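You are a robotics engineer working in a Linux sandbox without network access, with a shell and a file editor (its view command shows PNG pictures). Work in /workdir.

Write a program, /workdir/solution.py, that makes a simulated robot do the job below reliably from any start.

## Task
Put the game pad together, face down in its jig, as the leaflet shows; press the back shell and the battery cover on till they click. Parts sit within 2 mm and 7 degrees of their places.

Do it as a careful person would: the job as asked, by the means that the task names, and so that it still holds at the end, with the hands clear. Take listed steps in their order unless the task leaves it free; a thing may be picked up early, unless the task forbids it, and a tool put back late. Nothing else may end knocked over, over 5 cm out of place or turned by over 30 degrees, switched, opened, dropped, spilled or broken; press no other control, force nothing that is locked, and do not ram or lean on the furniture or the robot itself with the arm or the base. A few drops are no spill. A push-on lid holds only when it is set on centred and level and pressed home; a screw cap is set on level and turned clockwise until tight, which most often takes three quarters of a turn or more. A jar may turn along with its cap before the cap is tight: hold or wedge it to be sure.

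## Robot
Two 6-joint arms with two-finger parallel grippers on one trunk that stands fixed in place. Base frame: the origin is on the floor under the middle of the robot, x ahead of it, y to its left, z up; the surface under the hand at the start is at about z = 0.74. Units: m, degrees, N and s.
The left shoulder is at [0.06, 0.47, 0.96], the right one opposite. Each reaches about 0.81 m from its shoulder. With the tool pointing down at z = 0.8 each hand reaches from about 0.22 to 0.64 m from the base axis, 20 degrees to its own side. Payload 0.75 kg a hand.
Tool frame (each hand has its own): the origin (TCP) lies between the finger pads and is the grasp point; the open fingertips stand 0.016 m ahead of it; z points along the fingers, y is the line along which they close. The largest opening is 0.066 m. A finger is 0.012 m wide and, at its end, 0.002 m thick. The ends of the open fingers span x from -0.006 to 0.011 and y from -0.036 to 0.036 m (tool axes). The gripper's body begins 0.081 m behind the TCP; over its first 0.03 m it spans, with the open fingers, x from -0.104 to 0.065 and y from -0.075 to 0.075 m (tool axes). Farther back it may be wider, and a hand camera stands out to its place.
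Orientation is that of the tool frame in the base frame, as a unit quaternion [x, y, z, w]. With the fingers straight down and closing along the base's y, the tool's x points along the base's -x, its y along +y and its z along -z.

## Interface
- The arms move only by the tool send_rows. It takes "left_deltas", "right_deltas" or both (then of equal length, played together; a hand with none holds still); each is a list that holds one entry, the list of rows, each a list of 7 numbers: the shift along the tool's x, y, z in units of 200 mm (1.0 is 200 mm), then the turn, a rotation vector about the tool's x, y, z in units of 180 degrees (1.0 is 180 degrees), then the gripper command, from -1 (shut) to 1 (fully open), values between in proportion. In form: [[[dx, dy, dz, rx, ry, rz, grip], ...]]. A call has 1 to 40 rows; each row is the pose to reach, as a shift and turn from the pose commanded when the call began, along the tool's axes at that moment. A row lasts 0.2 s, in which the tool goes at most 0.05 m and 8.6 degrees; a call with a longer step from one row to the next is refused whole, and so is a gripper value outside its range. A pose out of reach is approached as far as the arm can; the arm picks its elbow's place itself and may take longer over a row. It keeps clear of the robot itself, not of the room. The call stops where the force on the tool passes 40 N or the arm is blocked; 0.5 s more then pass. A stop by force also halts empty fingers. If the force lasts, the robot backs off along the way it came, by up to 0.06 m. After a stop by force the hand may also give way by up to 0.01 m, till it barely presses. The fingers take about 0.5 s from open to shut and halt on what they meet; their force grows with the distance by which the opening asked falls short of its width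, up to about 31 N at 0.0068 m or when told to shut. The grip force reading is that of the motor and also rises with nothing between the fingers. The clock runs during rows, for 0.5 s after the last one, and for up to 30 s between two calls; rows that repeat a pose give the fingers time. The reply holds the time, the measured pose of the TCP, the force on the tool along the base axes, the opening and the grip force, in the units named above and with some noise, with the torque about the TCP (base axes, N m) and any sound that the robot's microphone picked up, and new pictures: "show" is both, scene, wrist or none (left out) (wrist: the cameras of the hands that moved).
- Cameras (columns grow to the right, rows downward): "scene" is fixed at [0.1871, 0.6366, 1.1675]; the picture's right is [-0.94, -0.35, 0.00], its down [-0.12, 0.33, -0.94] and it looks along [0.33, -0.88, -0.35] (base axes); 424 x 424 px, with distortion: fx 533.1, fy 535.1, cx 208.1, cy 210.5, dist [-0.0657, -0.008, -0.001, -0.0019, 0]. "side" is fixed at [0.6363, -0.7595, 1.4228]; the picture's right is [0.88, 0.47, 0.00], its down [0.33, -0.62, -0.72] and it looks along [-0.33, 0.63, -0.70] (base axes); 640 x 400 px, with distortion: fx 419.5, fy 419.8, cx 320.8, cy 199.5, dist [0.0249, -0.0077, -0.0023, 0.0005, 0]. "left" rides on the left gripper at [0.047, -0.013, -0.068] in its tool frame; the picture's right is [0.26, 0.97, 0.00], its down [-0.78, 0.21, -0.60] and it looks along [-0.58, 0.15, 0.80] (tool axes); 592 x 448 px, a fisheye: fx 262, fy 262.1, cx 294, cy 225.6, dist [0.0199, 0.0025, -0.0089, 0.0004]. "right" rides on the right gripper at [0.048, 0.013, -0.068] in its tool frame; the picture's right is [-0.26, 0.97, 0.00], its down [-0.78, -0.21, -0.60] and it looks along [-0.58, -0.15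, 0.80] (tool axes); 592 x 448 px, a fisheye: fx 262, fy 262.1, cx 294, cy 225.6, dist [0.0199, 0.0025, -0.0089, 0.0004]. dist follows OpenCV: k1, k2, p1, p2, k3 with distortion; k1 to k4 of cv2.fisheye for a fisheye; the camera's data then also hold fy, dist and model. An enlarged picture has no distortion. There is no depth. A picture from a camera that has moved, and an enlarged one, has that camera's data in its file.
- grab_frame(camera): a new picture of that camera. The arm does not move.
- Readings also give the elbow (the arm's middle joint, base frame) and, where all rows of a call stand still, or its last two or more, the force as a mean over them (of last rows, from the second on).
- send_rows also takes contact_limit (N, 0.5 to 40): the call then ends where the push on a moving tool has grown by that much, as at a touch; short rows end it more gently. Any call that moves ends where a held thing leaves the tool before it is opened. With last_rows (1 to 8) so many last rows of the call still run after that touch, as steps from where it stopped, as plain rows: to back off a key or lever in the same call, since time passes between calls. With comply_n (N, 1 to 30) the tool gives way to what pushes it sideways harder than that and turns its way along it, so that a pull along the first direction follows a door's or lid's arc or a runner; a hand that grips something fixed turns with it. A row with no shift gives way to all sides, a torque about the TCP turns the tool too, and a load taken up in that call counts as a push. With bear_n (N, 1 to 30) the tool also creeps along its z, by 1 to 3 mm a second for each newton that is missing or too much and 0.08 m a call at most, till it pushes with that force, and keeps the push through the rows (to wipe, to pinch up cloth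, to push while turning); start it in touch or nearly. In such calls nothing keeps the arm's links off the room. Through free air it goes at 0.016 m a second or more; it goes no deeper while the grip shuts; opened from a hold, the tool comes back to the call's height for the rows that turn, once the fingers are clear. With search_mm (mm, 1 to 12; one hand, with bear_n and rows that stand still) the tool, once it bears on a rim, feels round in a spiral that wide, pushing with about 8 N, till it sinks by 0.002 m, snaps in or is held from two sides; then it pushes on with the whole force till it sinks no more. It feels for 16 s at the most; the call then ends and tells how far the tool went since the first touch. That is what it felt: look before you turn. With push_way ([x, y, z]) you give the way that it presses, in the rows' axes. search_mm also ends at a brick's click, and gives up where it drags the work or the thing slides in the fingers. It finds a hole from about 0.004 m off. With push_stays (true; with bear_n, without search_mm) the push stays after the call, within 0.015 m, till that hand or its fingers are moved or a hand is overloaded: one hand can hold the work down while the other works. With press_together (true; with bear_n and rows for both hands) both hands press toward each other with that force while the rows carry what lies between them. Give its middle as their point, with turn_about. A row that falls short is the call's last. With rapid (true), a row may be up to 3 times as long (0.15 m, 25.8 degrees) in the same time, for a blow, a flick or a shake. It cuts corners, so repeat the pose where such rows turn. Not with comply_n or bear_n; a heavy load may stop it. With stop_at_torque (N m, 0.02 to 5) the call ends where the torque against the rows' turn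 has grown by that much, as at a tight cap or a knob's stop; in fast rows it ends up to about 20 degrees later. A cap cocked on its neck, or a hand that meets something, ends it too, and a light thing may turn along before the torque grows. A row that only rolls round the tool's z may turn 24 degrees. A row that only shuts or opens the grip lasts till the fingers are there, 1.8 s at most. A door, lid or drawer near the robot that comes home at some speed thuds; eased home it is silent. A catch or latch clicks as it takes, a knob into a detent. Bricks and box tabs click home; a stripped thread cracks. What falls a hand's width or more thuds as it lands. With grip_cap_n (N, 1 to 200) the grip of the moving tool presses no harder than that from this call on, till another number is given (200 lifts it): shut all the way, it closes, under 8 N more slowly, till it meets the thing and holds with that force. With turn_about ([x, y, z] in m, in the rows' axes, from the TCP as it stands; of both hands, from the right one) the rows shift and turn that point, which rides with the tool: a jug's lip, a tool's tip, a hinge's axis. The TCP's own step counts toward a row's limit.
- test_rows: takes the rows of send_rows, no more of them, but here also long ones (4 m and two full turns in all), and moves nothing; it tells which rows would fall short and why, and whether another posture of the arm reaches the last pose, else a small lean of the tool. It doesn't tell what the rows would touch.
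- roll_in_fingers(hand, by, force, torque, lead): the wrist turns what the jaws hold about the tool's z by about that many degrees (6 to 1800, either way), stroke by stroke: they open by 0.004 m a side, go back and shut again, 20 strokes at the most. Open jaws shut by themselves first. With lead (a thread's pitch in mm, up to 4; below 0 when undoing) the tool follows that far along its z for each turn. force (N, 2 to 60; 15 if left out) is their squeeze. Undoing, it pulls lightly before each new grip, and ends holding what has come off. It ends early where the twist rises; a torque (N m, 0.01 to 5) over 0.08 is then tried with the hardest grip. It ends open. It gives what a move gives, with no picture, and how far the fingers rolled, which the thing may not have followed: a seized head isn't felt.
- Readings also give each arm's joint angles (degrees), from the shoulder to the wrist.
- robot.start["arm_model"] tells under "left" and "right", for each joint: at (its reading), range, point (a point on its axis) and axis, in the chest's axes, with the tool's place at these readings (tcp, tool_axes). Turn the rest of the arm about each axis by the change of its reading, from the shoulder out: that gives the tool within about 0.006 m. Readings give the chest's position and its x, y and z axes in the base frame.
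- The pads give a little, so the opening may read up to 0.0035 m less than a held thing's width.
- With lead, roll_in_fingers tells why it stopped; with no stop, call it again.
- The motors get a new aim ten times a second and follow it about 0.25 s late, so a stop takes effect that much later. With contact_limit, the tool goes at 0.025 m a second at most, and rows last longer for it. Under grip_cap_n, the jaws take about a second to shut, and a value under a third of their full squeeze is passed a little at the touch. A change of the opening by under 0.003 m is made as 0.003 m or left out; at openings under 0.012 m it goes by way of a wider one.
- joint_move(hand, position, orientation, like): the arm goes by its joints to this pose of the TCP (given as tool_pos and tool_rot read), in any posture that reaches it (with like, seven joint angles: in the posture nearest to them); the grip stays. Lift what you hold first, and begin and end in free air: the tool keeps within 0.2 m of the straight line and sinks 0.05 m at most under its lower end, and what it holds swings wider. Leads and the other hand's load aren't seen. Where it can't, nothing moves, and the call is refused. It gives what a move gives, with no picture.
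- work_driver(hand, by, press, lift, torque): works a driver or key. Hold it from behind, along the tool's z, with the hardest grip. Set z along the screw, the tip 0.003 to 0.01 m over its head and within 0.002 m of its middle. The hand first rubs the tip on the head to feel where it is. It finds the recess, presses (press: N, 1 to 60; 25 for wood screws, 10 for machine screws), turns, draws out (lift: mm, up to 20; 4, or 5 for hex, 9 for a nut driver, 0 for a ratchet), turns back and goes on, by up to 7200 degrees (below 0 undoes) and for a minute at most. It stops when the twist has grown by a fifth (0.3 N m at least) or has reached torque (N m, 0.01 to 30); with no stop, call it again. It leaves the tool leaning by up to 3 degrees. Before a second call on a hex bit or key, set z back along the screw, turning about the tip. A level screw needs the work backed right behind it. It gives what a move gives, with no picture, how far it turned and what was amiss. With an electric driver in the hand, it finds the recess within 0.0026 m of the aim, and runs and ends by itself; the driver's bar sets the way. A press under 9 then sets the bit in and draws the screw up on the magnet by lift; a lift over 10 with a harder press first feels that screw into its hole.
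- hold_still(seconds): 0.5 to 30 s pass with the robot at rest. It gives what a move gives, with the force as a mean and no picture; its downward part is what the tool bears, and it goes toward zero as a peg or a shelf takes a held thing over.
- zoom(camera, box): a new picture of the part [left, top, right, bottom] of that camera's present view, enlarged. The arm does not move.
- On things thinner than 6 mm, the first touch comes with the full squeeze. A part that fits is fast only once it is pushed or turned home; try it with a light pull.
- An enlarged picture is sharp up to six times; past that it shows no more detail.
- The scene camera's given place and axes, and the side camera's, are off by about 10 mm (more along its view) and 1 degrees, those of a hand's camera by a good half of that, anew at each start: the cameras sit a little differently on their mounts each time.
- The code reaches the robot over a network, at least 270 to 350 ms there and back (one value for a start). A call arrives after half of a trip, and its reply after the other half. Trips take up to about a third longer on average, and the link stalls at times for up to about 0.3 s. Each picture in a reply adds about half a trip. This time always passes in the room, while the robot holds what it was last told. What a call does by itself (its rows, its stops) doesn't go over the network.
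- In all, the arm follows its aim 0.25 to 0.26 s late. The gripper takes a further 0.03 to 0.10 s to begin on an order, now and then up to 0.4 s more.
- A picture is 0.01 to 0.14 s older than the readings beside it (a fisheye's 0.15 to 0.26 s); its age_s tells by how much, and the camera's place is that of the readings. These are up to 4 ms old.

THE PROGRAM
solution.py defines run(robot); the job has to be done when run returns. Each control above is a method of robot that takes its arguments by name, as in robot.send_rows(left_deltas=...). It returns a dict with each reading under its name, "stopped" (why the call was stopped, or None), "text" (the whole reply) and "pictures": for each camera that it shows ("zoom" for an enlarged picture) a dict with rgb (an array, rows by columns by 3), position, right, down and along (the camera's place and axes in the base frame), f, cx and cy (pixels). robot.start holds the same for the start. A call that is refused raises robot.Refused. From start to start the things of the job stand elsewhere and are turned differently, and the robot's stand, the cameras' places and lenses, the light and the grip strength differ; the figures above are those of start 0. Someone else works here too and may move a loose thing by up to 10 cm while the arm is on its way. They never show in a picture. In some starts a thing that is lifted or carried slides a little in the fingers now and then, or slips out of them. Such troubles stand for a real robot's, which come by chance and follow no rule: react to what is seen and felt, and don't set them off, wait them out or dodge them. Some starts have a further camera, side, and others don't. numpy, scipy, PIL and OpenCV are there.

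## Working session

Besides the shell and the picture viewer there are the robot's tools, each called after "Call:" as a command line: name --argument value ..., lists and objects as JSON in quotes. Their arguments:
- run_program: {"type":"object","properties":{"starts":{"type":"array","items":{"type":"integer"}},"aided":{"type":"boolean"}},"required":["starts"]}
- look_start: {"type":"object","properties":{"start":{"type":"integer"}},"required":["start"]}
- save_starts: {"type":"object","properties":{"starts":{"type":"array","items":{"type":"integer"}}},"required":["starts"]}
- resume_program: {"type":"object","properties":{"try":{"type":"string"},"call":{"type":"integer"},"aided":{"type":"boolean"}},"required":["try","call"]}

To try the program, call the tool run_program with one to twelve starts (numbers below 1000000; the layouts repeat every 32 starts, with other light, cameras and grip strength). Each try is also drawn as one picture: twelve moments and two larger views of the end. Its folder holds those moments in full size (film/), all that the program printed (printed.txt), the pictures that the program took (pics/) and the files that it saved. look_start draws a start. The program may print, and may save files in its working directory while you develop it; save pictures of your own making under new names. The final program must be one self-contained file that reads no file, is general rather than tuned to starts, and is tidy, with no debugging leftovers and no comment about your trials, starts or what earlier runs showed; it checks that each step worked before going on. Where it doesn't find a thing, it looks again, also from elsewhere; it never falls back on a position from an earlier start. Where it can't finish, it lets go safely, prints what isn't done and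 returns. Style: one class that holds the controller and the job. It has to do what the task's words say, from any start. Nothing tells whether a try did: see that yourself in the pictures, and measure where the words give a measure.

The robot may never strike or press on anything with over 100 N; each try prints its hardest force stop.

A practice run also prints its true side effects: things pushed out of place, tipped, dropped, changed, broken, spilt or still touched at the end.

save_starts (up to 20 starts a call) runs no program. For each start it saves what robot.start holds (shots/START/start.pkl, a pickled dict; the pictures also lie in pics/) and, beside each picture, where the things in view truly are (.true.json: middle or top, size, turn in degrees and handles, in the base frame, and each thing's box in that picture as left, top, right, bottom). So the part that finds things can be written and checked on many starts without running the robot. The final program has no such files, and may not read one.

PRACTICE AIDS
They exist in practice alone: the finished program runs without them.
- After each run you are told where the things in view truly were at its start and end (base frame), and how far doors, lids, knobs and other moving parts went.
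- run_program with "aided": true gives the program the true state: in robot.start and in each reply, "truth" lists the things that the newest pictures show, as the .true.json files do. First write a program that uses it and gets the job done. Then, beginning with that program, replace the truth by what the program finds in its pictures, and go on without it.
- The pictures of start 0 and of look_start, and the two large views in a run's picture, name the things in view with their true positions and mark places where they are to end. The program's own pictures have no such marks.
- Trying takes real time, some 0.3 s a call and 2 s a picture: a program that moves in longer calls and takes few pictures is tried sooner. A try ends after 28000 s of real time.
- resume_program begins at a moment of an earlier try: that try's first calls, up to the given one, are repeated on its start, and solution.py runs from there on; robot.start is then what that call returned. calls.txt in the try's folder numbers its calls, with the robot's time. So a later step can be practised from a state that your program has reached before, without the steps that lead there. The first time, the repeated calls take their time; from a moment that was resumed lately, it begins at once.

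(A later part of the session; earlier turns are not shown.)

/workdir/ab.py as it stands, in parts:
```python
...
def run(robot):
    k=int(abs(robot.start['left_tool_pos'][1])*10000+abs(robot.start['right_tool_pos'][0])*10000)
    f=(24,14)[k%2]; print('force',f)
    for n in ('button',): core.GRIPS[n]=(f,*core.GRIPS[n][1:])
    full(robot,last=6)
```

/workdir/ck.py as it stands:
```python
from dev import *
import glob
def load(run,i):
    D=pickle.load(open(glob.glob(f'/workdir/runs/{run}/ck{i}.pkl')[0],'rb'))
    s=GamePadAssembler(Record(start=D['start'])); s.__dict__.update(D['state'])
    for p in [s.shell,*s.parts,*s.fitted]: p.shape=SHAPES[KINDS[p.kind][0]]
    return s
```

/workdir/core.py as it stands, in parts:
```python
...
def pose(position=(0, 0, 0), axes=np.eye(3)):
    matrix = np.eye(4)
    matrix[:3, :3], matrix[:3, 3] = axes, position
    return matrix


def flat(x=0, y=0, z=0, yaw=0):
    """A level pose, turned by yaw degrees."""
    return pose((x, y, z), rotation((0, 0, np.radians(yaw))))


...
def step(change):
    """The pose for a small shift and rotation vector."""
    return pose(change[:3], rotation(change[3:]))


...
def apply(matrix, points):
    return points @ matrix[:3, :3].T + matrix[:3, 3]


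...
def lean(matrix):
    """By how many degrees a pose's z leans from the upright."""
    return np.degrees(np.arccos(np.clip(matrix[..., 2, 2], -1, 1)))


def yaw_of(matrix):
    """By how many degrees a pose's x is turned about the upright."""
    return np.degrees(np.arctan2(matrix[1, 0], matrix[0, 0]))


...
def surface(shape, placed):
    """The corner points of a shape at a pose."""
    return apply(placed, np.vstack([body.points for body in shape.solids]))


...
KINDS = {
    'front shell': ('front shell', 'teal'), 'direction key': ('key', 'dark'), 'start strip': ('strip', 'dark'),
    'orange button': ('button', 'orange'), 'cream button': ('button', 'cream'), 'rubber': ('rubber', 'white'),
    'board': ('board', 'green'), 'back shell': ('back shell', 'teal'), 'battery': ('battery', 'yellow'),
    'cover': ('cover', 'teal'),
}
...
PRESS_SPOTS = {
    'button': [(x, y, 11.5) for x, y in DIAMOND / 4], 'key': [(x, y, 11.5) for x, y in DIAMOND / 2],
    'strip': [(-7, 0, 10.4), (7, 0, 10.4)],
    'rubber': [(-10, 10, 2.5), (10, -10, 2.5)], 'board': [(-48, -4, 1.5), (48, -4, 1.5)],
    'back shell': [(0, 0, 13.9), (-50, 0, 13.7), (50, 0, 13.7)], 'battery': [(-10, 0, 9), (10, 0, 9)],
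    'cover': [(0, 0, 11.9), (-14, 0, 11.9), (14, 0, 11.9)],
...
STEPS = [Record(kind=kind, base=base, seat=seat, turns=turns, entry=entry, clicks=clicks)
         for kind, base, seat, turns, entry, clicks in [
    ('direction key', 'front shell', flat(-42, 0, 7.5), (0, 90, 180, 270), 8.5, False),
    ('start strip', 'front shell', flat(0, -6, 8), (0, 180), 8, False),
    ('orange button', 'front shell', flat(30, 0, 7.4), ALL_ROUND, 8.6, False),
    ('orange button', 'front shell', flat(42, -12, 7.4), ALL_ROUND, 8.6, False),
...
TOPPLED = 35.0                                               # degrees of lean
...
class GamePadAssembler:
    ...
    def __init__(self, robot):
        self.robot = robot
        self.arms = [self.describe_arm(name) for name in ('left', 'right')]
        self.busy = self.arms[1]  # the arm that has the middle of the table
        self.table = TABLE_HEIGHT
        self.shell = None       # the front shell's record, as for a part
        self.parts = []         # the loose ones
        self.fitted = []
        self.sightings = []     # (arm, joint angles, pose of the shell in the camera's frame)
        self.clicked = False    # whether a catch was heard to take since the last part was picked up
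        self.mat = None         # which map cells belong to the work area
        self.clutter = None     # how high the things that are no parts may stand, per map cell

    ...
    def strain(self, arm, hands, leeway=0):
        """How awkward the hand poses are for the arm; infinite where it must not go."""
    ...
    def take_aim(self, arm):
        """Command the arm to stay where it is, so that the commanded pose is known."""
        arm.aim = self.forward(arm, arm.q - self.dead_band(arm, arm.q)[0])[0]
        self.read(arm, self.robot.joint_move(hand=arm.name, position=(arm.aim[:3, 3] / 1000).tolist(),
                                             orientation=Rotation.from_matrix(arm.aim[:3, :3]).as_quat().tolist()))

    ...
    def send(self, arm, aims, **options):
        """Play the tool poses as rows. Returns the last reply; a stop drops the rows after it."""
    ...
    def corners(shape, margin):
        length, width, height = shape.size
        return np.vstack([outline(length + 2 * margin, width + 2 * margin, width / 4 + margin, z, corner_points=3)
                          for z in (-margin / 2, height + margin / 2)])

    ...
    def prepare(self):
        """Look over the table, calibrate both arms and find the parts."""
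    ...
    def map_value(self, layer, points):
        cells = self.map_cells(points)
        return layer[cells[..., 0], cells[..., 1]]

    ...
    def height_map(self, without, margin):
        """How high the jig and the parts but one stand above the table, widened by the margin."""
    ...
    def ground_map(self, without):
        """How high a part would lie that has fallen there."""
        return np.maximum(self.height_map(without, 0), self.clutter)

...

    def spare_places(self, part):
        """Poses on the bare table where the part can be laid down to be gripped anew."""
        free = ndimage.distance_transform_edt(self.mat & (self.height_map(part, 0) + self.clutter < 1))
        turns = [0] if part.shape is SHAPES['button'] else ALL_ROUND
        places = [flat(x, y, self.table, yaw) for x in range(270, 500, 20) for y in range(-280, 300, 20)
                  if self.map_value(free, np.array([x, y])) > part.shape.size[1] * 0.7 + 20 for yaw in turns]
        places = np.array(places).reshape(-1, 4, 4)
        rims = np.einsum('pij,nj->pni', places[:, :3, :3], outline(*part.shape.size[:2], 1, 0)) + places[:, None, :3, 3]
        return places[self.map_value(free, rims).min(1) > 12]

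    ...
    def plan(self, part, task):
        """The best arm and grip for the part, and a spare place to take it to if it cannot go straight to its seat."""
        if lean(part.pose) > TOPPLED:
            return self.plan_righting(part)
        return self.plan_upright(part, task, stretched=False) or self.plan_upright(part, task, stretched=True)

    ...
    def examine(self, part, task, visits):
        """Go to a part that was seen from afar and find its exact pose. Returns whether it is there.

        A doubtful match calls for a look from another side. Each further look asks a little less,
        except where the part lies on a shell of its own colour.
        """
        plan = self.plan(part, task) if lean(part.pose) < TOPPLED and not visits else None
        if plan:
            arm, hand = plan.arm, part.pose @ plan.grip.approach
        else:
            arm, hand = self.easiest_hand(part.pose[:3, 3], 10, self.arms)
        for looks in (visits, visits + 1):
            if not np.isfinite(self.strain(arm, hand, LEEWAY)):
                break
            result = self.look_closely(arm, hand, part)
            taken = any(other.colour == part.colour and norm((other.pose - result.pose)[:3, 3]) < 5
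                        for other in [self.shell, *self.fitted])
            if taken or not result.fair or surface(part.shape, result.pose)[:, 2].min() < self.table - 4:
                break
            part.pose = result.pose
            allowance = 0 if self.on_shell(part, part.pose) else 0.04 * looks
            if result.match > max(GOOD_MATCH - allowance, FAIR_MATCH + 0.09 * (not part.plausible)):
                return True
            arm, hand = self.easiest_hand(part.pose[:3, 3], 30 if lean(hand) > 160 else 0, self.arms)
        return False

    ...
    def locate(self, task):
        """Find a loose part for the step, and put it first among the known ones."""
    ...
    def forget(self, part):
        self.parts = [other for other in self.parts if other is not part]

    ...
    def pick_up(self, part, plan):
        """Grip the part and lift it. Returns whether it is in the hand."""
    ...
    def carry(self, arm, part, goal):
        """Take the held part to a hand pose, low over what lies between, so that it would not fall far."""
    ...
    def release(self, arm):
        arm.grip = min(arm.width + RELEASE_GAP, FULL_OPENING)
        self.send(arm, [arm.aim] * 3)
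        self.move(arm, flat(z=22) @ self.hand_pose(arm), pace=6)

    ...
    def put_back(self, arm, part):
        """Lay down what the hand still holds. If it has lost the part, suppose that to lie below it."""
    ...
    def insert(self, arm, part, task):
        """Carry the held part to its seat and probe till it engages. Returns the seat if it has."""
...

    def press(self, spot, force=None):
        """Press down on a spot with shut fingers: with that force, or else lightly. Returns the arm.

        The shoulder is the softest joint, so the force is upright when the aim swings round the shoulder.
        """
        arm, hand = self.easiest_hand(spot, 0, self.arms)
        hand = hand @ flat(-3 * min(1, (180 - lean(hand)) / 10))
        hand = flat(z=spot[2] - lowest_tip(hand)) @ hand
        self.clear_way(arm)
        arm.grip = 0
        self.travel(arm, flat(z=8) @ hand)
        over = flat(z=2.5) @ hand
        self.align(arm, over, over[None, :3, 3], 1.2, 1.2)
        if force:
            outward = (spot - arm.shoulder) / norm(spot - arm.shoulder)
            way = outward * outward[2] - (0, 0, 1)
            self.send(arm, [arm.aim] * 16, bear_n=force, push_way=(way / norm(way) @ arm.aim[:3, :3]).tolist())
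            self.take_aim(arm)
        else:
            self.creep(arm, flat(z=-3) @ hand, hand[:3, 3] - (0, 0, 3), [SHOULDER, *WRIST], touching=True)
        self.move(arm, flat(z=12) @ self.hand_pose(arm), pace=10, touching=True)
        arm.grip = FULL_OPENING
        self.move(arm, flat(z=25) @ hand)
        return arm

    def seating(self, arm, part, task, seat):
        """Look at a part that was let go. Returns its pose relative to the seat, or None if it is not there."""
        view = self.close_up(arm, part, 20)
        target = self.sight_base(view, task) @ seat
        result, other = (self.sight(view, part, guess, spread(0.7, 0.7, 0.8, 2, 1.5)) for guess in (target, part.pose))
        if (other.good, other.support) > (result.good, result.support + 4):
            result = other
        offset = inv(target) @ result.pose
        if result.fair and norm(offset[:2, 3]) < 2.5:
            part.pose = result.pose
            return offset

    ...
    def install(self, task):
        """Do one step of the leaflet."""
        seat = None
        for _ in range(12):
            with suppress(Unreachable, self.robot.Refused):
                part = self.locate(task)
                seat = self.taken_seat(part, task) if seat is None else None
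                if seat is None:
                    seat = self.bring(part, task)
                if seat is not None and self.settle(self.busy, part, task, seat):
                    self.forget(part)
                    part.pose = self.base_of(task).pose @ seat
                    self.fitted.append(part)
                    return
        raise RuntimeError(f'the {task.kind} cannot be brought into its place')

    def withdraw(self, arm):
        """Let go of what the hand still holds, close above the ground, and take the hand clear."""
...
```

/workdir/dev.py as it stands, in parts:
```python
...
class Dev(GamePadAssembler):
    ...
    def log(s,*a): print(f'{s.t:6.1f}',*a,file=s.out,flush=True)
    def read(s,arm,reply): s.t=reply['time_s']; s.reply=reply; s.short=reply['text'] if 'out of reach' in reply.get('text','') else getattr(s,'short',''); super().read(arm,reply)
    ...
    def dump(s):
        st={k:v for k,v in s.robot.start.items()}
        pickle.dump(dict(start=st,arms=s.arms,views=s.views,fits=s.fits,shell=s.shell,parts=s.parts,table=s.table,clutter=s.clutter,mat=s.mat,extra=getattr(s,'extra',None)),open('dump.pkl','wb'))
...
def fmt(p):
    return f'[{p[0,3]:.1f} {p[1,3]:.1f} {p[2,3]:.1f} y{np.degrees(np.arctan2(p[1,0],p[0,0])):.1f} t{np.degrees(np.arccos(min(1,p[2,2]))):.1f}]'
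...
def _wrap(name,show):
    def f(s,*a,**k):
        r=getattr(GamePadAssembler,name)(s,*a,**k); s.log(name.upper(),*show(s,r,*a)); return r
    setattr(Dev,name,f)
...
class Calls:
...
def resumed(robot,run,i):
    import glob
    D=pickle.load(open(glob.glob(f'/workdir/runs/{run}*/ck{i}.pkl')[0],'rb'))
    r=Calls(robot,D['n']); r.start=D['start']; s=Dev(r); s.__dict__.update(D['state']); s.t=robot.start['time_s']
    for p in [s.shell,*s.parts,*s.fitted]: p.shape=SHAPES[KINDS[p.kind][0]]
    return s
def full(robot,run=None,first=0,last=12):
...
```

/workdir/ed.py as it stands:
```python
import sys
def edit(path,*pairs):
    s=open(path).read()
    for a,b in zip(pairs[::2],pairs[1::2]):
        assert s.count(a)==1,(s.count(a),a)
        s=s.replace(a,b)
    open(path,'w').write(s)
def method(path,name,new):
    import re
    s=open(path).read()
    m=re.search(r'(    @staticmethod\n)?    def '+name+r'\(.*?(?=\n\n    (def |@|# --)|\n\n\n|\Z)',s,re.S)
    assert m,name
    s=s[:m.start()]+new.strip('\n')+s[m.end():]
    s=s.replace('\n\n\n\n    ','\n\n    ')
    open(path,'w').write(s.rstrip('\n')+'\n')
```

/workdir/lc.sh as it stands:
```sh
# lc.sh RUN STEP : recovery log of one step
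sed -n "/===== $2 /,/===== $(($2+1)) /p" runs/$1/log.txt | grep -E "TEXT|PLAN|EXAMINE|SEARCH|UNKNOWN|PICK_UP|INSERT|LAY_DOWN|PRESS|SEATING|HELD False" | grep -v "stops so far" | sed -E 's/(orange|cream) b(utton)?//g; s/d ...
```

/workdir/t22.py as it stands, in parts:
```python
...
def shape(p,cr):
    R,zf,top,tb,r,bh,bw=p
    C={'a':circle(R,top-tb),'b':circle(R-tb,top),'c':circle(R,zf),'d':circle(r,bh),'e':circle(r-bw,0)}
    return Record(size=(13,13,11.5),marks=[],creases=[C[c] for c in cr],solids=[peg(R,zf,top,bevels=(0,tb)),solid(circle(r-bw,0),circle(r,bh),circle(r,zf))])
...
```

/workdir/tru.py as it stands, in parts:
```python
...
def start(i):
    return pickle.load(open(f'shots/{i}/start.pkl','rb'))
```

View /workdir/runs/058_start370/film.png

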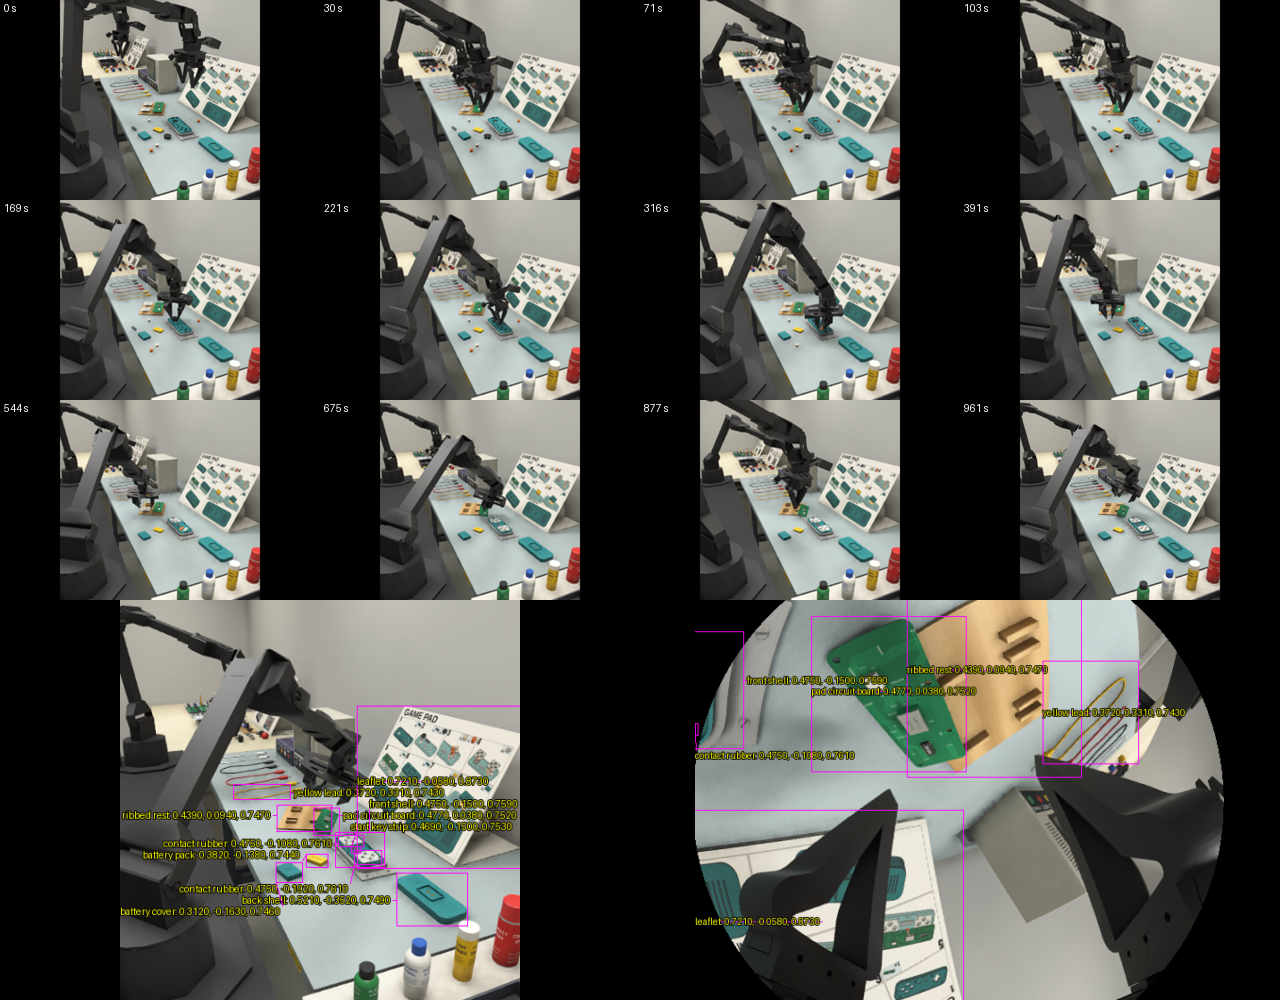

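```bash
cd /workdir; cp core.py old/core_058.py; cat > e8.py <<'E'
from ed import *
edit('core.py',
'''    def press(self, spot, force=None):
        """Press down on a spot with shut fingers: with that force, or else lightly. Returns the arm.
''','''    def press(self, spot, force=None, shift=(0, 0)):
        """Press down on a spot with shut fingers: lightly, or with a force that is kept through a shift. Returns the arm.
''',
'''            self.send(arm, [arm.aim] * 16, bear_n=force, push_way=(way / norm(way) @ arm.aim[:3, :3]).tolist())
''','''            aims = [arm.aim] * 15 + [flat(*part) @ arm.aim for part in np.linspace((0, 0), shift, int(norm(shift) / 3) + 1)]
            self.send(arm, aims, bear_n=force, push_way=(way / norm(way) @ arm.aim[:3, :3]).tolist())
''',
'''    def seating(self, arm, part, task, seat):''','''    def slide_clear(self, part):
        """Slide a part that leans on something, is hemmed in or lies far off onto free table. Returns whether it did."""
        if lean(part.pose) > TOPPLED or surface(part.shape, part.pose)[:, 2].min() > self.table + 6:
            return False
        inward = min(((arm.shoulder - part.pose[:3, 3])[:2] for arm in self.arms), key=norm)
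        downhill = part.pose[:2, 2] / max(norm(part.pose[:2, 2]), 0.15)
        wanted = 30 * downhill + inward * max(0, 1 - 620 / norm(inward))
        shifts = np.array([shift for shift in product(range(-70, 75, 5), repeat=2) if norm(shift) < 72])
        rims = apply(part.pose, self.corners(part.shape, 0))[:, :2]
        rims = np.linspace(rims, np.roll(rims, 1, axis=0), 12).reshape(-1, 2) + shifts[:, None]
        cramped = (15 - self.map_value(self.free_room(part), rims)).clip(0)
        shift = shifts[np.argmin(norm(shifts - wanted, axis=1) + 3 * cramped.max(1) + 10 * cramped.mean(1))]
        if norm(shift) < 10:
            return False
        spots = apply(part.pose, np.array(PRESS_SPOTS[KINDS[part.kind][0]], float))
        self.press(spots[np.argmax(spots[:, :2] @ shift)], 4, shift)
        part.pose = flat(*part.pose[:2, 3] + shift, self.table, yaw_of(part.pose))
        return True

    def seating(self, arm, part, task, seat):''',
'''    def spare_places(self, part):
        """Poses on the bare table where the part can be laid down to be gripped anew."""
        free = ndimage.distance_transform_edt(self.mat & (self.height_map(part, 0) + self.clutter < 1))
''','''    def free_room(self, part):
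        """How far each map cell is from the work area's border and from all things but the part."""
        return ndimage.distance_transform_edt(self.mat & (self.ground_map(part) < 1))

    def spare_places(self, part):
        """Poses on the bare table where the part can be laid down to be gripped anew."""
        free = self.free_room(part)
''',
'''        plan = self.plan(part, task)
        if plan is None:
            self.forget(part)
            return None
        with suppress(Unreachable, self.robot.Refused):
            if self.pick_up(part, plan):
''','''        plan = self.plan(part, task)
        with suppress(Unreachable, self.robot.Refused):
            if (plan is None or self.misses > (lean(part.pose) < 8)) and self.slide_clear(part):
                self.misses = 0
                return None
        if plan is None:
            self.forget(part)
            return None
        self.misses += 1
        with suppress(Unreachable, self.robot.Refused):
            if self.pick_up(part, plan):
                self.misses = 0
''',
'''        self.mat = None         # which''','''        self.misses = 0         # how often in a row the hand has failed to pick up a part
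        self.mat = None         # which''')
E
python e8.py; sed -i 's/flat(\*part) @ arm.aim for part in/flat(*place) @ arm.aim for place in/' core.py
cat >> dev.py <<'E'
_wrap('slide_clear',lambda s,r,p:(r,fmt(p.pose)))
E
sed -i 's/PRESS|SEATING/PRESS|SLIDE|SEATING/' lc.sh
grep "===== 8" runs/058_start370/log.txt; cat > solution.py <<'E'
import sys
sys.path.insert(0,'/workdir')
from dev import *
def run(robot):
    full(robot,'058_start370',8,9)
E
cat > t55.py <<'E'
from ck import *
s=load('058_start370',8)
p=[p for p in s.parts if p.kind=='board'][0]
p.pose=flat(485.7,38.5,749.7,-115)@step((0,0,0,np.radians(-20),0,0)); print(p.pose[:3,2])
s.press=lambda *a: print('press',a)
print(s.slide_clear(p),fmt(p.pose))
for p in s.parts: print(p.kind,s.slide_clear(p))
E
python t55.py
```

```text
 581.8 ===== 8 board call 250
[ 0.31 -0.14  0.94]
press (array([503.04,  83.37, 752.48]), 4, array([ 40, -15]))
True [525.7 23.5 740.7 y-115.0 t0.0]
battery False
board False
cover False
back shell False
```

Call:
resume_program --try "runs/058_start370" --call 250

```text
start 370: the program ran to its end; ended at 711 s after 50 calls; force stops 0; side effects: none; picture: runs/059_start370/film.png
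truly, at the start (base frame, m): orange pad button middle [0.582, -0.133, 0.746], turned -52.0 degrees; cream pad button middle [0.334, -0.252, 0.746], turned 161.0 degrees; cream pad button middle [0.374, -0.039, 0.746], turned -28.0 degrees; orange pad button middle [0.304, -0.274, 0.746], turned 4.0 degrees; direction key middle [0.396, -0.206, 0.746], turned -167.0 degrees; start key strip middle [0.289, -0.088, 0.745], turned 107.0 degrees; contact rubber middle [0.43, 0.142, 0.756], turned -118.0 degrees; contact rubber middle [0.395, 0.075, 0.756], turned -118.0 degrees; pad circuit board middle [0.466, 0.08, 0.758], turned -118.0 degrees; battery pack middle [0.382, -0.138, 0.744], turned 122.0 degrees; back shell middle [0.521, -0.352, 0.749], turned 94.0 degrees; battery cover middle [0.312, -0.163, 0.746], turned 103.0 degrees; front shell middle [0.475, -0.15, 0.759], turned -90.0 degrees; swab tube middle [0.455, -0.531, 0.783], turned -85.0 degrees; contact spray can middle [0.535, -0.53, 0.792], turned -105.0 degrees; alcohol bottle middle [0.375, -0.532, 0.783], turned -80.0 degrees
truly, at the end (base frame, m): orange pad button middle [0.463, -0.192, 0.753], turned -5.0 degrees; cream pad button middle [0.487, -0.192, 0.753], turned 89.0 degrees; cream pad button middle [0.475, -0.204, 0.753], turned -87.0 degrees; orange pad button middle [0.475, -0.18, 0.753], turned -9.0 degrees; direction key middle [0.475, -0.108, 0.753], turned -180.0 degrees; start key strip middle [0.469, -0.15, 0.753], turned 90.0 degrees; contact rubber middle [0.475, -0.108, 0.761], turned -180.0 degrees; contact rubber middle [0.475, -0.192, 0.761], turned -90.0 degrees; pad circuit board middle [0.476, -0.15, 0.766], turned -90.0 degrees; battery pack middle [0.382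, -0.138, 0.744], turned 122.0 degrees; back shell middle [0.521, -0.352, 0.749], turned 94.0 degrees; battery cover middle [0.312, -0.163, 0.746], turned 103.0 degrees; yellow lead middle [0.372, 0.331, 0.743]; yellow plug middle [0.484, 0.297, 0.746], turned -90.0 degrees; polish bottle middle [0.3, -0.532, 0.776], turned -95.0 degrees; yellow plug middle [0.49, 0.363, 0.746], turned -90.0 degrees
done 700.0
```

```bash
cd /workdir; grep -E "TEXT|PLAN|EXAMINE|PICK_UP|INSERT|SLIDE|BEAR|PRESS|SEATING|UNKNOWN" runs/059_start370/log.txt | grep -v "stops so" | cut -c1-170
```

```text
 582.2 PLAN board [472.7 77.2 754.2 y62.4 t0.0] left c19.9 w46 l-2 tilt20 off [16. -0.] spare [350.0 -20.0 740.7 y165.0 t0.0]
 596.5 EXAMINE True [471.7 77.3 754.8 y-117.6 t0.2]
 596.5 PLAN board [471.7 77.3 754.8 y-117.6 t0.2] right c7.1 w46 l-2 tilt35 off [15. -0.] 
 621.0 PICK_UP True
 626.3 TEXT ['stopped in row 9 (right hand): the held thing left the tool; the commanded pose is now the measured one']
 626.3 INSERT False
 628.0 PLAN board [474.3 -12.0 740.7 y-106.7 t0.3] right c6.3 w46 l0 tilt25 off [15. -0.] 
 639.4 EXAMINE False [480.6 -12.8 740.7 y-106.8 t0.7]
 647.5 UNKNOWN_PARTS board[490  31 754]0.9
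 647.5 PLAN board [489.6 31.1 754.2 y73.1 t0.0] right c21.1 w46 l-2 tilt35 off [-15.   0.] spare [390.0 -260.0 740.7 y-60.0 t0.0]
 652.1 EXAMINE True [494.2 36.2 745.6 y-106.3 t7.2]
 652.1 PLAN board [494.2 36.2 745.6 y-106.3 t7.2] right c9.9 w46 l-2 tilt40 off [14. -0.] 
 678.5 PICK_UP True
 694.9 INSERT True
 700.0 SEATING True [-0.29  0.5   0.51  0.31 -0.22 -0.02]
```

```bash
cd /workdir; grep -E " 6(39|43)\.[0-9]" runs/058_start370/calls.txt | cut -c1-100; cat > solution.py <<'E'
import sys
sys.path.insert(0,'/workdir')
from dev import *
def run(robot):
    s=resumed(robot,'058_start370',8)
    for a in s.arms: s.read(a,robot.start); a.grip=66.0; s.take_aim(a)
    s.busy=s.arms[1]; s.parts=[p for p in s.parts if p.kind!='board']
    try: s.install(STEPS[8])
    finally: s.dump()
E
sed -n 262,272p runs/058_start370/calls.txt | cut -c1-100
```

```text
267 639.4 s send_rows
268 639.7 s grab_frame
269 643.2 s send_rows
270 643.5 s zoom
262 624.9 s send_rows
263 625.9 s joint_move
264 627.5 s send_rows
265 630.5 s send_rows
266 630.8 s zoom
267 639.4 s send_rows
268 639.7 s grab_frame
269 643.2 s send_rows
270 643.5 s zoom
271 647.9 s send_rows
272 648.2 s zoom
```

Call:
resume_program --try "runs/058_start370" --call 267

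```text
start 370: the program ran to its end; ended at 781 s after 48 calls; force stops 0; side effects: none; picture: runs/060_start370/film.png
truly, at the start (base frame, m): orange pad button middle [0.582, -0.133, 0.746], turned -52.0 degrees; cream pad button middle [0.334, -0.252, 0.746], turned 161.0 degrees; cream pad button middle [0.374, -0.039, 0.746], turned -28.0 degrees; orange pad button middle [0.304, -0.274, 0.746], turned 4.0 degrees; direction key middle [0.396, -0.206, 0.746], turned -167.0 degrees; start key strip middle [0.289, -0.088, 0.745], turned 107.0 degrees; contact rubber middle [0.43, 0.142, 0.756], turned -118.0 degrees; contact rubber middle [0.395, 0.075, 0.756], turned -118.0 degrees; pad circuit board middle [0.466, 0.08, 0.758], turned -118.0 degrees; battery pack middle [0.382, -0.138, 0.744], turned 122.0 degrees; back shell middle [0.521, -0.352, 0.749], turned 94.0 degrees; battery cover middle [0.312, -0.163, 0.746], turned 103.0 degrees; front shell middle [0.475, -0.15, 0.759], turned -90.0 degrees; swab tube middle [0.455, -0.531, 0.783], turned -85.0 degrees; contact spray can middle [0.535, -0.53, 0.792], turned -105.0 degrees; alcohol bottle middle [0.375, -0.532, 0.783], turned -80.0 degrees
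truly, at the end (base frame, m): start key strip middle [0.469, -0.15, 0.753], turned 90.0 degrees; contact rubber middle [0.475, -0.108, 0.761], turned -180.0 degrees; contact rubber middle [0.475, -0.192, 0.761], turned -90.0 degrees; pad circuit board middle [0.475, -0.15, 0.766], turned -90.0 degrees; battery pack middle [0.382, -0.138, 0.744], turned 122.0 degrees; back shell middle [0.521, -0.352, 0.749], turned 94.0 degrees; battery cover middle [0.312, -0.163, 0.746], turned 103.0 degrees; front shell middle [0.475, -0.15, 0.759], turned -90.0 degrees; yellow lead middle [0.372, 0.331, 0.743]; leaflet middle [0.721, -0.058, 0.873], turned -87.0 degrees; yellow plug middle [0.484, 0.297, 0.746], turned -90.0 degrees; ribbed rest middle [0.439, 0.094, 0.747], turned -118.0 degrees; yellow plug middle [0.49, 0.363, 0.746], turned -90.0 degrees; red plug middle [0.485, 0.437, 0.746], turned -90.0 degrees; test monitor middle [0.615, 0.415, 0.847], turned -90.0 degrees; swab tube middle [0.455, -0.531, 0.783], turned -85.0 degrees
```

```bash
cd /workdir; grep -E "TEXT|PLAN|EXAMINE|PICK_UP|INSERT|SLIDE|BEAR|PRESS|SEATING|UNKNOWN" runs/060_start370/log.txt | grep -v "stops so" | cut -c1-170
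```

```text
 645.3 UNKNOWN_PARTS board[474 -14 754]0.7
 645.3 PLAN board [473.8 -13.5 754.2 y73.7 t0.0] right c14.6 w46 l-2 tilt15 off [-16.   0.] 
 649.8 EXAMINE True [477.7 -0.9 748.5 y72.0 t11.5]
 649.8 PLAN board [477.7 -0.9 748.5 y72.0 t11.5] right c21.4 w46 l-2 tilt35 off [-15.   0.] spare [390.0 -260.0 740.7 y-60.0 t0.0]
 665.7 PICK_UP True
 689.1 PLAN board [390.0 -260.0 740.7 y-60.0 t0.0] right c6.3 w46 l0 tilt10 off [17. -0.] 
 715.3 EXAMINE False [390.9 -259.8 740.8 y-59.6 t0.2]
 723.1 UNKNOWN_PARTS board[ 383 -251  741]0.4
 723.1 PLAN board [383.5 -250.5 740.7 y-59.7 t0.0] right c6.2 w46 l0 tilt10 off [17. -0.] 
 730.1 EXAMINE True [384.0 -249.2 740.7 y120.3 t0.1]
 730.1 PLAN board [384.0 -249.2 740.7 y120.3 t0.1] right c6.5 w46 l0 tilt10 off [17. -0.] 
 752.7 PICK_UP True
 774.5 INSERT True
 780.0 SEATING True [-0.15  0.31  0.58  0.71 -0.25  0.11]
```

```bash
cd /workdir; cat > lean.py <<'E'
import sys
sys.path.insert(0,'/workdir')
from dev import *
def trial(s,i,rng):
    task=STEPS[i]; part=s.locate(task); plan=s.plan(part,task); home=part.pose.copy()
    if plan is None or not s.pick_up(part,plan): s.log('TEST nopick'); return
    arm=plan.arm; w=part.shape.size[1]
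    if task.kind=='board':
        out=np.sign(home[:2,1]@(1,0)); places=[flat(z=6)@home@flat(0,out*rng.uniform(24,36),0,rng.uniform(-8,8))]
    else:
        over=rng.uniform(2,w*0.3)
        places=[s.shell.pose@flat(x,-(35+w/2-over),21,y+rng.uniform(-10,10)) for y in (0,180) for x in (-60,-30,0,30,60)]
        near=[min([norm((p.pose-q)[:2,3]) for p in s.parts if p is not part]) for q in places]
        places=[q for q,n in zip(places,near) if n>max(near)-15]
    hands=np.array(places)@inv(arm.held); c=s.strain(arm,hands)
    if not np.isfinite(c.min()): s.log('TEST unreachable'); s.put_back(arm,part); return
    s.carry(arm,part,hands[c.argmin()]); part.pose=places[c.argmin()]; s.release(arm)
    part.pose[2,3]=s.table
    part=s.locate(task); s.log('TEST',task.kind,'lies',fmt(part.pose),'plan',s.plan(part,task) is not None)
    r=s.slide_clear(part); s.log('TEST slide',r,fmt(part.pose))
    part=s.locate(task); plan=s.plan(part,task); s.log('TEST then',fmt(part.pose),plan and round(plan.cost,1))
def run(robot):
    s=Dev(Calls(robot)); rng=np.random.default_rng(int(abs(robot.start['left_tool_pos'][1])*1e4))
    try:
        s.prepare()
        for i in (8,6,9,10,11):
            try: trial(s,i,rng)
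            except RuntimeError as e: s.log('TEST error',e); [s.withdraw(a) for a in s.arms]
    finally: s.dump()
E
cp lean.py solution.py
```

```text
(no output)
```

Call:
run_program --starts '[402,391,396,397]'

```text
start 402: the program crashed; ended at 336 s after 124 calls; force stops 0; side effects: none; picture: runs/061_start402/film.png
truly, at the start (base frame, m): orange pad button middle [0.582, -0.133, 0.746], turned -52.0 degrees; cream pad button middle [0.334, -0.251, 0.746], turned 161.0 degrees; cream pad button middle [0.374, -0.039, 0.746], turned -28.0 degrees; orange pad button middle [0.304, -0.274, 0.746], turned 4.0 degrees; direction key middle [0.396, -0.206, 0.746], turned -167.0 degrees; start key strip middle [0.289, -0.087, 0.745], turned 107.0 degrees; contact rubber middle [0.43, 0.142, 0.756], turned -118.0 degrees; contact rubber middle [0.395, 0.075, 0.756], turned -118.0 degrees; pad circuit board middle [0.466, 0.08, 0.758], turned -118.0 degrees; battery pack middle [0.382, -0.138, 0.744], turned 122.0 degrees; back shell middle [0.522, -0.352, 0.749], turned 94.0 degrees; battery cover middle [0.312, -0.163, 0.746], turned 103.0 degrees; ribbed rest middle [0.44, 0.094, 0.747], turned -118.0 degrees; front shell middle [0.475, -0.15, 0.759], turned -90.0 degrees; yellow plug middle [0.484, 0.297, 0.746], turned -90.0 degrees; yellow lead middle [0.372, 0.331, 0.743]
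truly, at the end (base frame, m): orange pad button middle [0.582, -0.133, 0.746], turned -52.0 degrees; cream pad button middle [0.334, -0.251, 0.746], turned 161.0 degrees; cream pad button middle [0.352, -0.043, 0.746], turned -65.0 degrees; orange pad button middle [0.304, -0.274, 0.746], turned 4.0 degrees; direction key middle [0.396, -0.206, 0.746], turned -167.0 degrees; start key strip middle [0.289, -0.087, 0.745], turned 107.0 degrees; contact rubber middle [0.343, 0.163, 0.742], turned -135.0 degrees; contact rubber middle [0.395, 0.075, 0.756], turned -118.0 degrees; pad circuit board middle [0.53, 0.051, 0.744], turned -118.0 degrees; battery pack middle [0.365, -0.142, 0.744], turned 120.0 degrees; back shell middle [0.389, -0.097, 0.754], turned 90.0 degrees; battery cover middle [0.312, -0.163, 0.746], turned 103.0 degrees; front shell middle [0.475, -0.15, 0.759], turned -90.0 degrees; yellow lead middle [0.372, 0.331, 0.743]; ribbed rest middle [0.44, 0.094, 0.747], turned -118.0 degrees; yellow plug middle [0.484, 0.297, 0.746], turned -90.0 degrees
Traceback (most recent call last):
  File "solution.py", line 27, in run
    try: trial(s,i,rng)
         ~~~~~^^^^^^^^^
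  File "solution.py", line 5, in trial
    task=STEPS[i]; part=s.locate(task); plan=s.plan(part,task); home=part.pose.copy()
                        ~~~~~~~~^^^^^^
  File "/workdir/core.py", line 1345, in locate
    if visits < 3 and self.examine(part, task, visits):
                      ~~~~~~~~~~~~^^^^^^^^^^^^^^^^^^^^
  File "/workdir/dev.py", line 63, in f
    r=getattr(GamePadAssembler,name)(s,*a,**k); s.log(name.upper(),*show(s,r,*a)); return r
  File "/workdir/core.py", line 1304, in examine
    plan = self.plan(part, task) if lean(part.pose) < TOPPLED and not visits else None
           ~~~~~~~~~^^^^^^^^^^^^
  File "/workdir/dev.py", line 56, in _plan
    t=time.time(); p=GamePadAssembler.plan(s,part,task)
                     ~~~~~~~~~~~~~~~~~~~~~^^^^^^^^^^^^^
  File "/workdir/core.py", line 1071, in plan
    return self.plan_upright(part, task, stretched=False) or self.plan_upright(part, task, stretched=True)
           ~~~~~~~~~~~~~~~~~^^^^^^^^^^^^^^^^^^^^^^^^^^^^^
  File "/workdir/core.py", line 1080, in plan_upright
    puts = self.base_of(task).pose @ self.seats(task)[:, None] @ hands
           ~~~~~~~~~~~~^^^^^^
  File "/workdir/core.py", line 1160, in base_of
    return next(part for part in [self.shell, *self.fitted] if part.kind == task.base)
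StopIteration

start 391: the program crashed; ended at 358 s after 123 calls; force stops 0; side effects: none; picture: runs/061_start391/film.png
truly, at the start (base frame, m): orange pad button middle [0.505, 0.112, 0.746], turned 178.0 degrees; cream pad button middle [0.333, -0.236, 0.746], turned 41.0 degrees; cream pad button middle [0.391, -0.039, 0.746], turned -168.0 degrees; orange pad button middle [0.603, -0.141, 0.746], turned -92.0 degrees; direction key middle [0.398, 0.035, 0.746], turned -11.0 degrees; start key strip middle [0.334, -0.077, 0.745], turned 116.0 degrees; contact rubber middle [0.371, 0.192, 0.756], turned -92.0 degrees; contact rubber middle [0.368, 0.116, 0.756], turned -92.0 degrees; pad circuit board middle [0.43, 0.152, 0.758], turned -92.0 degrees; battery pack middle [0.57, -0.021, 0.744], turned 65.0 degrees; back shell middle [0.403, -0.306, 0.749], turned -13.0 degrees; battery cover middle [0.527, -0.188, 0.746], turned 88.0 degrees; front shell middle [0.475, -0.05, 0.759], turned -90.0 degrees; ribbed rest middle [0.4, 0.153, 0.747], turned -92.0 degrees; alcohol bottle middle [0.375, -0.432, 0.783], turned -80.0 degrees; polish bottle middle [0.3, -0.432, 0.776], turned -95.0 degrees
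truly, at the end (base frame, m): orange pad button middle [0.53, 0.111, 0.746], turned 140.0 degrees; cream pad button middle [0.333, -0.236, 0.746], turned 41.0 degrees; cream pad button middle [0.376, 0.028, 0.746], turned 129.0 degrees; orange pad button middle [0.603, -0.141, 0.746], turned -92.0 degrees; direction key middle [0.398, 0.035, 0.746], turned -11.0 degrees; start key strip middle [0.334, -0.077, 0.745], turned 116.0 degrees; contact rubber middle [0.385, 0.283, 0.742], turned -59.0 degrees; contact rubber middle [0.368, 0.116, 0.756], turned -92.0 degrees; pad circuit board middle [0.503, 0.148, 0.744], turned -92.0 degrees; battery pack middle [0.57, -0.021, 0.744], turned 65.0 degrees; back shell middle [0.396, -0.125, 0.749], turned 100.0 degrees; battery cover middle [0.527, -0.188, 0.746], turned 88.0 degrees; front shell middle [0.475, -0.05, 0.759], turned -90.0 degrees; yellow lead middle [0.372, 0.431, 0.743]; yellow plug middle [0.484, 0.397, 0.746], turned -90.0 degrees; ribbed rest middle [0.4, 0.153, 0.747], turned -92.0 degrees
Traceback (most recent call last):
  File "solution.py", line 27, in run
    try: trial(s,i,rng)
         ~~~~~^^^^^^^^^
  File "solution.py", line 5, in trial
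    task=STEPS[i]; part=s.locate(task); plan=s.plan(part,task); home=part.pose.copy()
                        ~~~~~~~~^^^^^^
  File "/workdir/core.py", line 1345, in locate
    if visits < 3 and self.examine(part, task, visits):
                      ~~~~~~~~~~~~^^^^^^^^^^^^^^^^^^^^
  File "/workdir/dev.py", line 63, in f
    r=getattr(GamePadAssembler,name)(s,*a,**k); s.log(name.upper(),*show(s,r,*a)); return r
  File "/workdir/core.py", line 1304, in examine
    plan = self.plan(part, task) if lean(part.pose) < TOPPLED and not visits else None
           ~~~~~~~~~^^^^^^^^^^^^
  File "/workdir/dev.py", line 56, in _plan
    t=time.time(); p=GamePadAssembler.plan(s,part,task)
                     ~~~~~~~~~~~~~~~~~~~~~^^^^^^^^^^^^^
  File "/workdir/core.py", line 1071, in plan
    return self.plan_upright(part, task, stretched=False) or self.plan_upright(part, task, stretched=True)
           ~~~~~~~~~~~~~~~~~^^^^^^^^^^^^^^^^^^^^^^^^^^^^^
  File "/workdir/core.py", line 1080, in plan_upright
    puts = self.base_of(task).pose @ self.seats(task)[:, None] @ hands
           ~~~~~~~~~~~~^^^^^^
  File "/workdir/core.py", line 1160, in base_of
    return next(part for part in [self.shell, *self.fitted] if part.kind == task.base)
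StopIteration

start 396: the program crashed; ended at 340 s after 120 calls; force stops 0; side effects: none; picture: runs/061_start396/film.png
truly, at the start (base frame, m): orange pad button middle [0.405, -0.068, 0.746], turned 121.0 degrees; cream pad button middle [0.37, -0.052, 0.746], turned -11.0 degrees; cream pad button middle [0.33, -0.337, 0.746], turned -109.0 degrees; orange pad button middle [0.594, -0.033, 0.746], turned -127.0 degrees; direction key middle [0.332, -0.124, 0.746], turned 66.0 degrees; start key strip middle [0.556, -0.095, 0.745], turned -60.0 degrees; contact rubber middle [0.394, 0.187, 0.756], turned -122.0 degrees; contact rubber middle [0.354, 0.122, 0.756], turned -122.0 degrees; pad circuit board middle [0.426, 0.122, 0.758], turned -122.0 degrees; battery pack middle [0.372, -0.272, 0.744], turned -11.0 degrees; back shell middle [0.53, -0.337, 0.749], turned -54.0 degrees; battery cover middle [0.3, -0.254, 0.746], turned 63.0 degrees; swab tube middle [0.455, -0.481, 0.783], turned -85.0 degrees; contact spray can middle [0.535, -0.48, 0.792], turned -105.0 degrees; alcohol bottle middle [0.375, -0.482, 0.783], turned -80.0 degrees; polish bottle middle [0.3, -0.482, 0.776], turned -95.0 degrees
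truly, at the end (base frame, m): orange pad button middle [0.405, -0.068, 0.746], turned 121.0 degrees; cream pad button middle [0.37, -0.052, 0.746], turned -11.0 degrees; cream pad button middle [0.33, -0.337, 0.746], turned -109.0 degrees; orange pad button middle [0.594, -0.033, 0.746], turned -127.0 degrees; direction key middle [0.332, -0.124, 0.746], turned 66.0 degrees; start key strip middle [0.556, -0.095, 0.745], turned -60.0 degrees; contact rubber middle [0.449, 0.261, 0.742], turned -120.0 degrees; contact rubber middle [0.354, 0.122, 0.756], turned -122.0 degrees; pad circuit board middle [0.479, 0.087, 0.744], turned -122.0 degrees; battery pack middle [0.372, -0.272, 0.744], turned -11.0 degrees; back shell middle [0.391, -0.162, 0.749], turned 97.0 degrees; battery cover middle [0.3, -0.254, 0.746], turned 63.0 degrees; front shell middle [0.475, -0.1, 0.759], turned -90.0 degrees; yellow lead middle [0.372, 0.381, 0.743]; yellow plug middle [0.484, 0.347, 0.746], turned -90.0 degrees; yellow plug middle [0.49, 0.413, 0.746], turned -90.0 degrees
Traceback (most recent call last):
  File "solution.py", line 27, in run
    try: trial(s,i,rng)
         ~~~~~^^^^^^^^^
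  File "solution.py", line 5, in trial
    task=STEPS[i]; part=s.locate(task); plan=s.plan(part,task); home=part.pose.copy()
                        ~~~~~~~~^^^^^^
  File "/workdir/core.py", line 1345, in locate
    if visits < 3 and self.examine(part, task, visits):
                      ~~~~~~~~~~~~^^^^^^^^^^^^^^^^^^^^
  File "/workdir/dev.py", line 63, in f
    r=getattr(GamePadAssembler,name)(s,*a,**k); s.log(name.upper(),*show(s,r,*a)); return r
  File "/workdir/core.py", line 1304, in examine
    plan = self.plan(part, task) if lean(part.pose) < TOPPLED and not visits else None
           ~~~~~~~~~^^^^^^^^^^^^
  File "/workdir/dev.py", line 56, in _plan
    t=time.time(); p=GamePadAssembler.plan(s,part,task)
                     ~~~~~~~~~~~~~~~~~~~~~^^^^^^^^^^^^^
  File "/workdir/core.py", line 1071, in plan
    return self.plan_upright(part, task, stretched=False) or self.plan_upright(part, task, stretched=True)
           ~~~~~~~~~~~~~~~~~^^^^^^^^^^^^^^^^^^^^^^^^^^^^^
  File "/workdir/core.py", line 1080, in plan_upright
    puts = self.base_of(task).pose @ self.seats(task)[:, None] @ hands
           ~~~~~~~~~~~~^^^^^^
  File "/workdir/core.py", line 1160, in base_of
    return next(part for part in [self.shell, *self.fitted] if part.kind == task.base)
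StopIteration

start 397: the program crashed; ended at 501 s after 150 calls; force stops 0; side effects: none; picture: runs/061_start397/film.png
truly, at the start (base frame, m): orange pad button middle [0.378, -0.192, 0.746], turned -76.0 degrees; cream pad button middle [0.42, -0.102, 0.746], turned -58.0 degrees; cream pad button middle [0.55, -0.13, 0.746], turned 39.0 degrees; orange pad button middle [0.366, -0.227, 0.746], turned 64.0 degrees; direction key middle [0.384, 0.194, 0.746], turned 92.0 degrees; start key strip middle [0.37, 0.06, 0.745], turned -18.0 degrees; contact rubber middle [0.539, 0.24, 0.756], turned -90.0 degrees; contact rubber middle [0.54, 0.164, 0.756], turned -90.0 degrees; pad circuit board middle [0.601, 0.202, 0.758], turned -90.0 degrees; battery pack middle [0.551, -0.189, 0.744], turned -25.0 degrees; back shell middle [0.579, -0.282, 0.749], turned 11.0 degrees; battery cover middle [0.345, -0.058, 0.746], turned 67.0 degrees; alcohol bottle middle [0.425, -0.382, 0.783], turned -80.0 degrees; swab tube middle [0.505, -0.381, 0.783], turned -85.0 degrees; polish bottle middle [0.35, -0.382, 0.776], turned -95.0 degrees; contact spray can middle [0.585, -0.38, 0.792], turned -105.0 degrees
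truly, at the end (base frame, m): orange pad button middle [0.378, -0.192, 0.746], turned -76.0 degrees; cream pad button middle [0.406, -0.106, 0.746], turned -62.0 degrees; cream pad button middle [0.55, -0.13, 0.746], turned 39.0 degrees; orange pad button middle [0.366, -0.227, 0.746], turned 64.0 degrees; direction key middle [0.384, 0.194, 0.746], turned 92.0 degrees; start key strip middle [0.37, 0.06, 0.745], turned -18.0 degrees; contact rubber middle [0.475, 0.058, 0.751], turned 176.0 degrees; contact rubber middle [0.54, 0.164, 0.756], turned -90.0 degrees; pad circuit board middle [0.612, 0.201, 0.758], turned -92.0 degrees; battery pack middle [0.551, -0.189, 0.744], turned -25.0 degrees; back shell middle [0.444, -0.046, 0.749], turned 88.0 degrees; battery cover middle [0.345, -0.058, 0.746], turned 67.0 degrees; front shell middle [0.525, 0.0, 0.759], turned -90.0 degrees; yellow lead middle [0.422, 0.481, 0.743]; ribbed rest middle [0.571, 0.202, 0.747], turned -90.0 degrees; leaflet middle [0.755, 0.01, 0.873], turned -92.0 degrees
Traceback (most recent call last):
  File "solution.py", line 27, in run
    try: trial(s,i,rng)
         ~~~~~^^^^^^^^^
  File "solution.py", line 5, in trial
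    task=STEPS[i]; part=s.locate(task); plan=s.plan(part,task); home=part.pose.copy()
                        ~~~~~~~~^^^^^^
  File "/workdir/core.py", line 1345, in locate
    if visits < 3 and self.examine(part, task, visits):
                      ~~~~~~~~~~~~^^^^^^^^^^^^^^^^^^^^
  File "/workdir/dev.py", line 63, in f
    r=getattr(GamePadAssembler,name)(s,*a,**k); s.log(name.upper(),*show(s,r,*a)); return r
  File "/workdir/core.py", line 1304, in examine
    plan = self.plan(part, task) if lean(part.pose) < TOPPLED and not visits else None
           ~~~~~~~~~^^^^^^^^^^^^
  File "/workdir/dev.py", line 56, in _plan
    t=time.time(); p=GamePadAssembler.plan(s,part,task)
                     ~~~~~~~~~~~~~~~~~~~~~^^^^^^^^^^^^^
  File "/workdir/core.py", line 1071, in plan
    return self.plan_upright(part, task, stretched=False) or self.plan_upright(part, task, stretched=True)
           ~~~~~~~~~~~~~~~~~^^^^^^^^^^^^^^^^^^^^^^^^^^^^^
  File "/workdir/core.py", line 1080, in plan_upright
    puts = self.base_of(task).pose @ self.seats(task)[:, None] @ hands
           ~~~~~~~~~~~~^^^^^^
  File "/workdir/core.py", line 1160, in base_of
    return next(part for part in [self.shell, *self.fitted] if part.kind == task.base)
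StopIteration
```

```bash
cd /workdir; for r in runs/061_*; do echo $r; grep -E "TEST|STOP" $r/log.txt | cut -c13-110 | sed -E 's/([0-9])\.[0-9]/\1/g' | tr '\n' ';' | sed -E 's/;( ?[a-z ]+ lies)/\n\1/g'; echo; done
```

```text
runs/061_start391
board lies [469 148 748 y-92 t17] plan True;slide True [509 143 740 y-92 t0];then [507 143 740 y-93 t0] 13;unreachable
back shell lies [405 -119 742 y99 t4] plan True;slide True [395 -134 740 y99 t0];then [396 -128 739 y99 t0] 1;
runs/061_start396
board lies [452 107 749 y-121 t22] plan False;slide True [487 82 740 y-121 t0];then [481 84 740 y-121 t0] 12;unreachable
back shell lies [425 -160 752 y-90 t23] plan True;slide True [395 -160 740 y-90 t0];then [393 -163 740 y-83 t0] 0;
runs/061_start397
nopick
rubber lies [477 63 749 y87 t22] plan True;slide True [447 63 741 y87 t0];then [476 62 749 y-92 t22] 13
back shell lies [479 -28 751 y-89 t18] plan True;slide True [429 -48 741 y-89 t0];then [447 -43 740 y-92 t0] 11;
runs/061_start402
board lies [507 64 744 y-117 t9] plan True;slide True [537 49 740 y-117 t0];then [535 48 740 y-117 t0] 12;unreachable
back shell lies [419 -91 750 y91 t10] plan True;slide True [389 -101 740 y91 t0];then [393 -99 745 y-90 t8] 0;
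```

```bash
cd /workdir; cat > e8.py <<'E'
from ed import *
edit('core.py',
'''        plan = self.plan(part, task)
        with suppress(Unreachable, self.robot.Refused):
            if (plan is None or self.misses > (lean(part.pose) < 8)) and self.slide_clear(part):
''','''        plan = self.plan(part, task)
        stuck = plan is None or self.misses >= (1 if lean(part.pose) > 8 else 2)
        with suppress(Unreachable, self.robot.Refused):
            if stuck and self.slide_clear(part):
''','''        for _ in range(12):
            with suppress''','''        for _ in range(15):
            with suppress''')
E
python e8.py; awk 'length>125{print FNR": "length}' core.py; cat mix.py | head -50
```

```text
1507: 126
import sys
sys.path.insert(0,'/workdir')
from dev import *
def run(robot):
    k=int(abs(robot.start['left_tool_pos'][1])*10000+abs(robot.start['right_tool_pos'][0])*10000)
    rng=np.random.default_rng(k+1)
    if k%2:
        print('stretch'); force_stretch()
    else:
        plan={}
        for i in rng.choice([0,1,2,3,4,5],3,replace=False).tolist()+rng.choice([6,7,8,10],1).tolist()+[11]:
            plan[i]=(rng.uniform(0.2,0.9),rng.uniform(2,12))
        print({i:np.round(v,2).tolist() for i,v in sorted(plan.items())})
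        slip(plan)
    full(robot)
```

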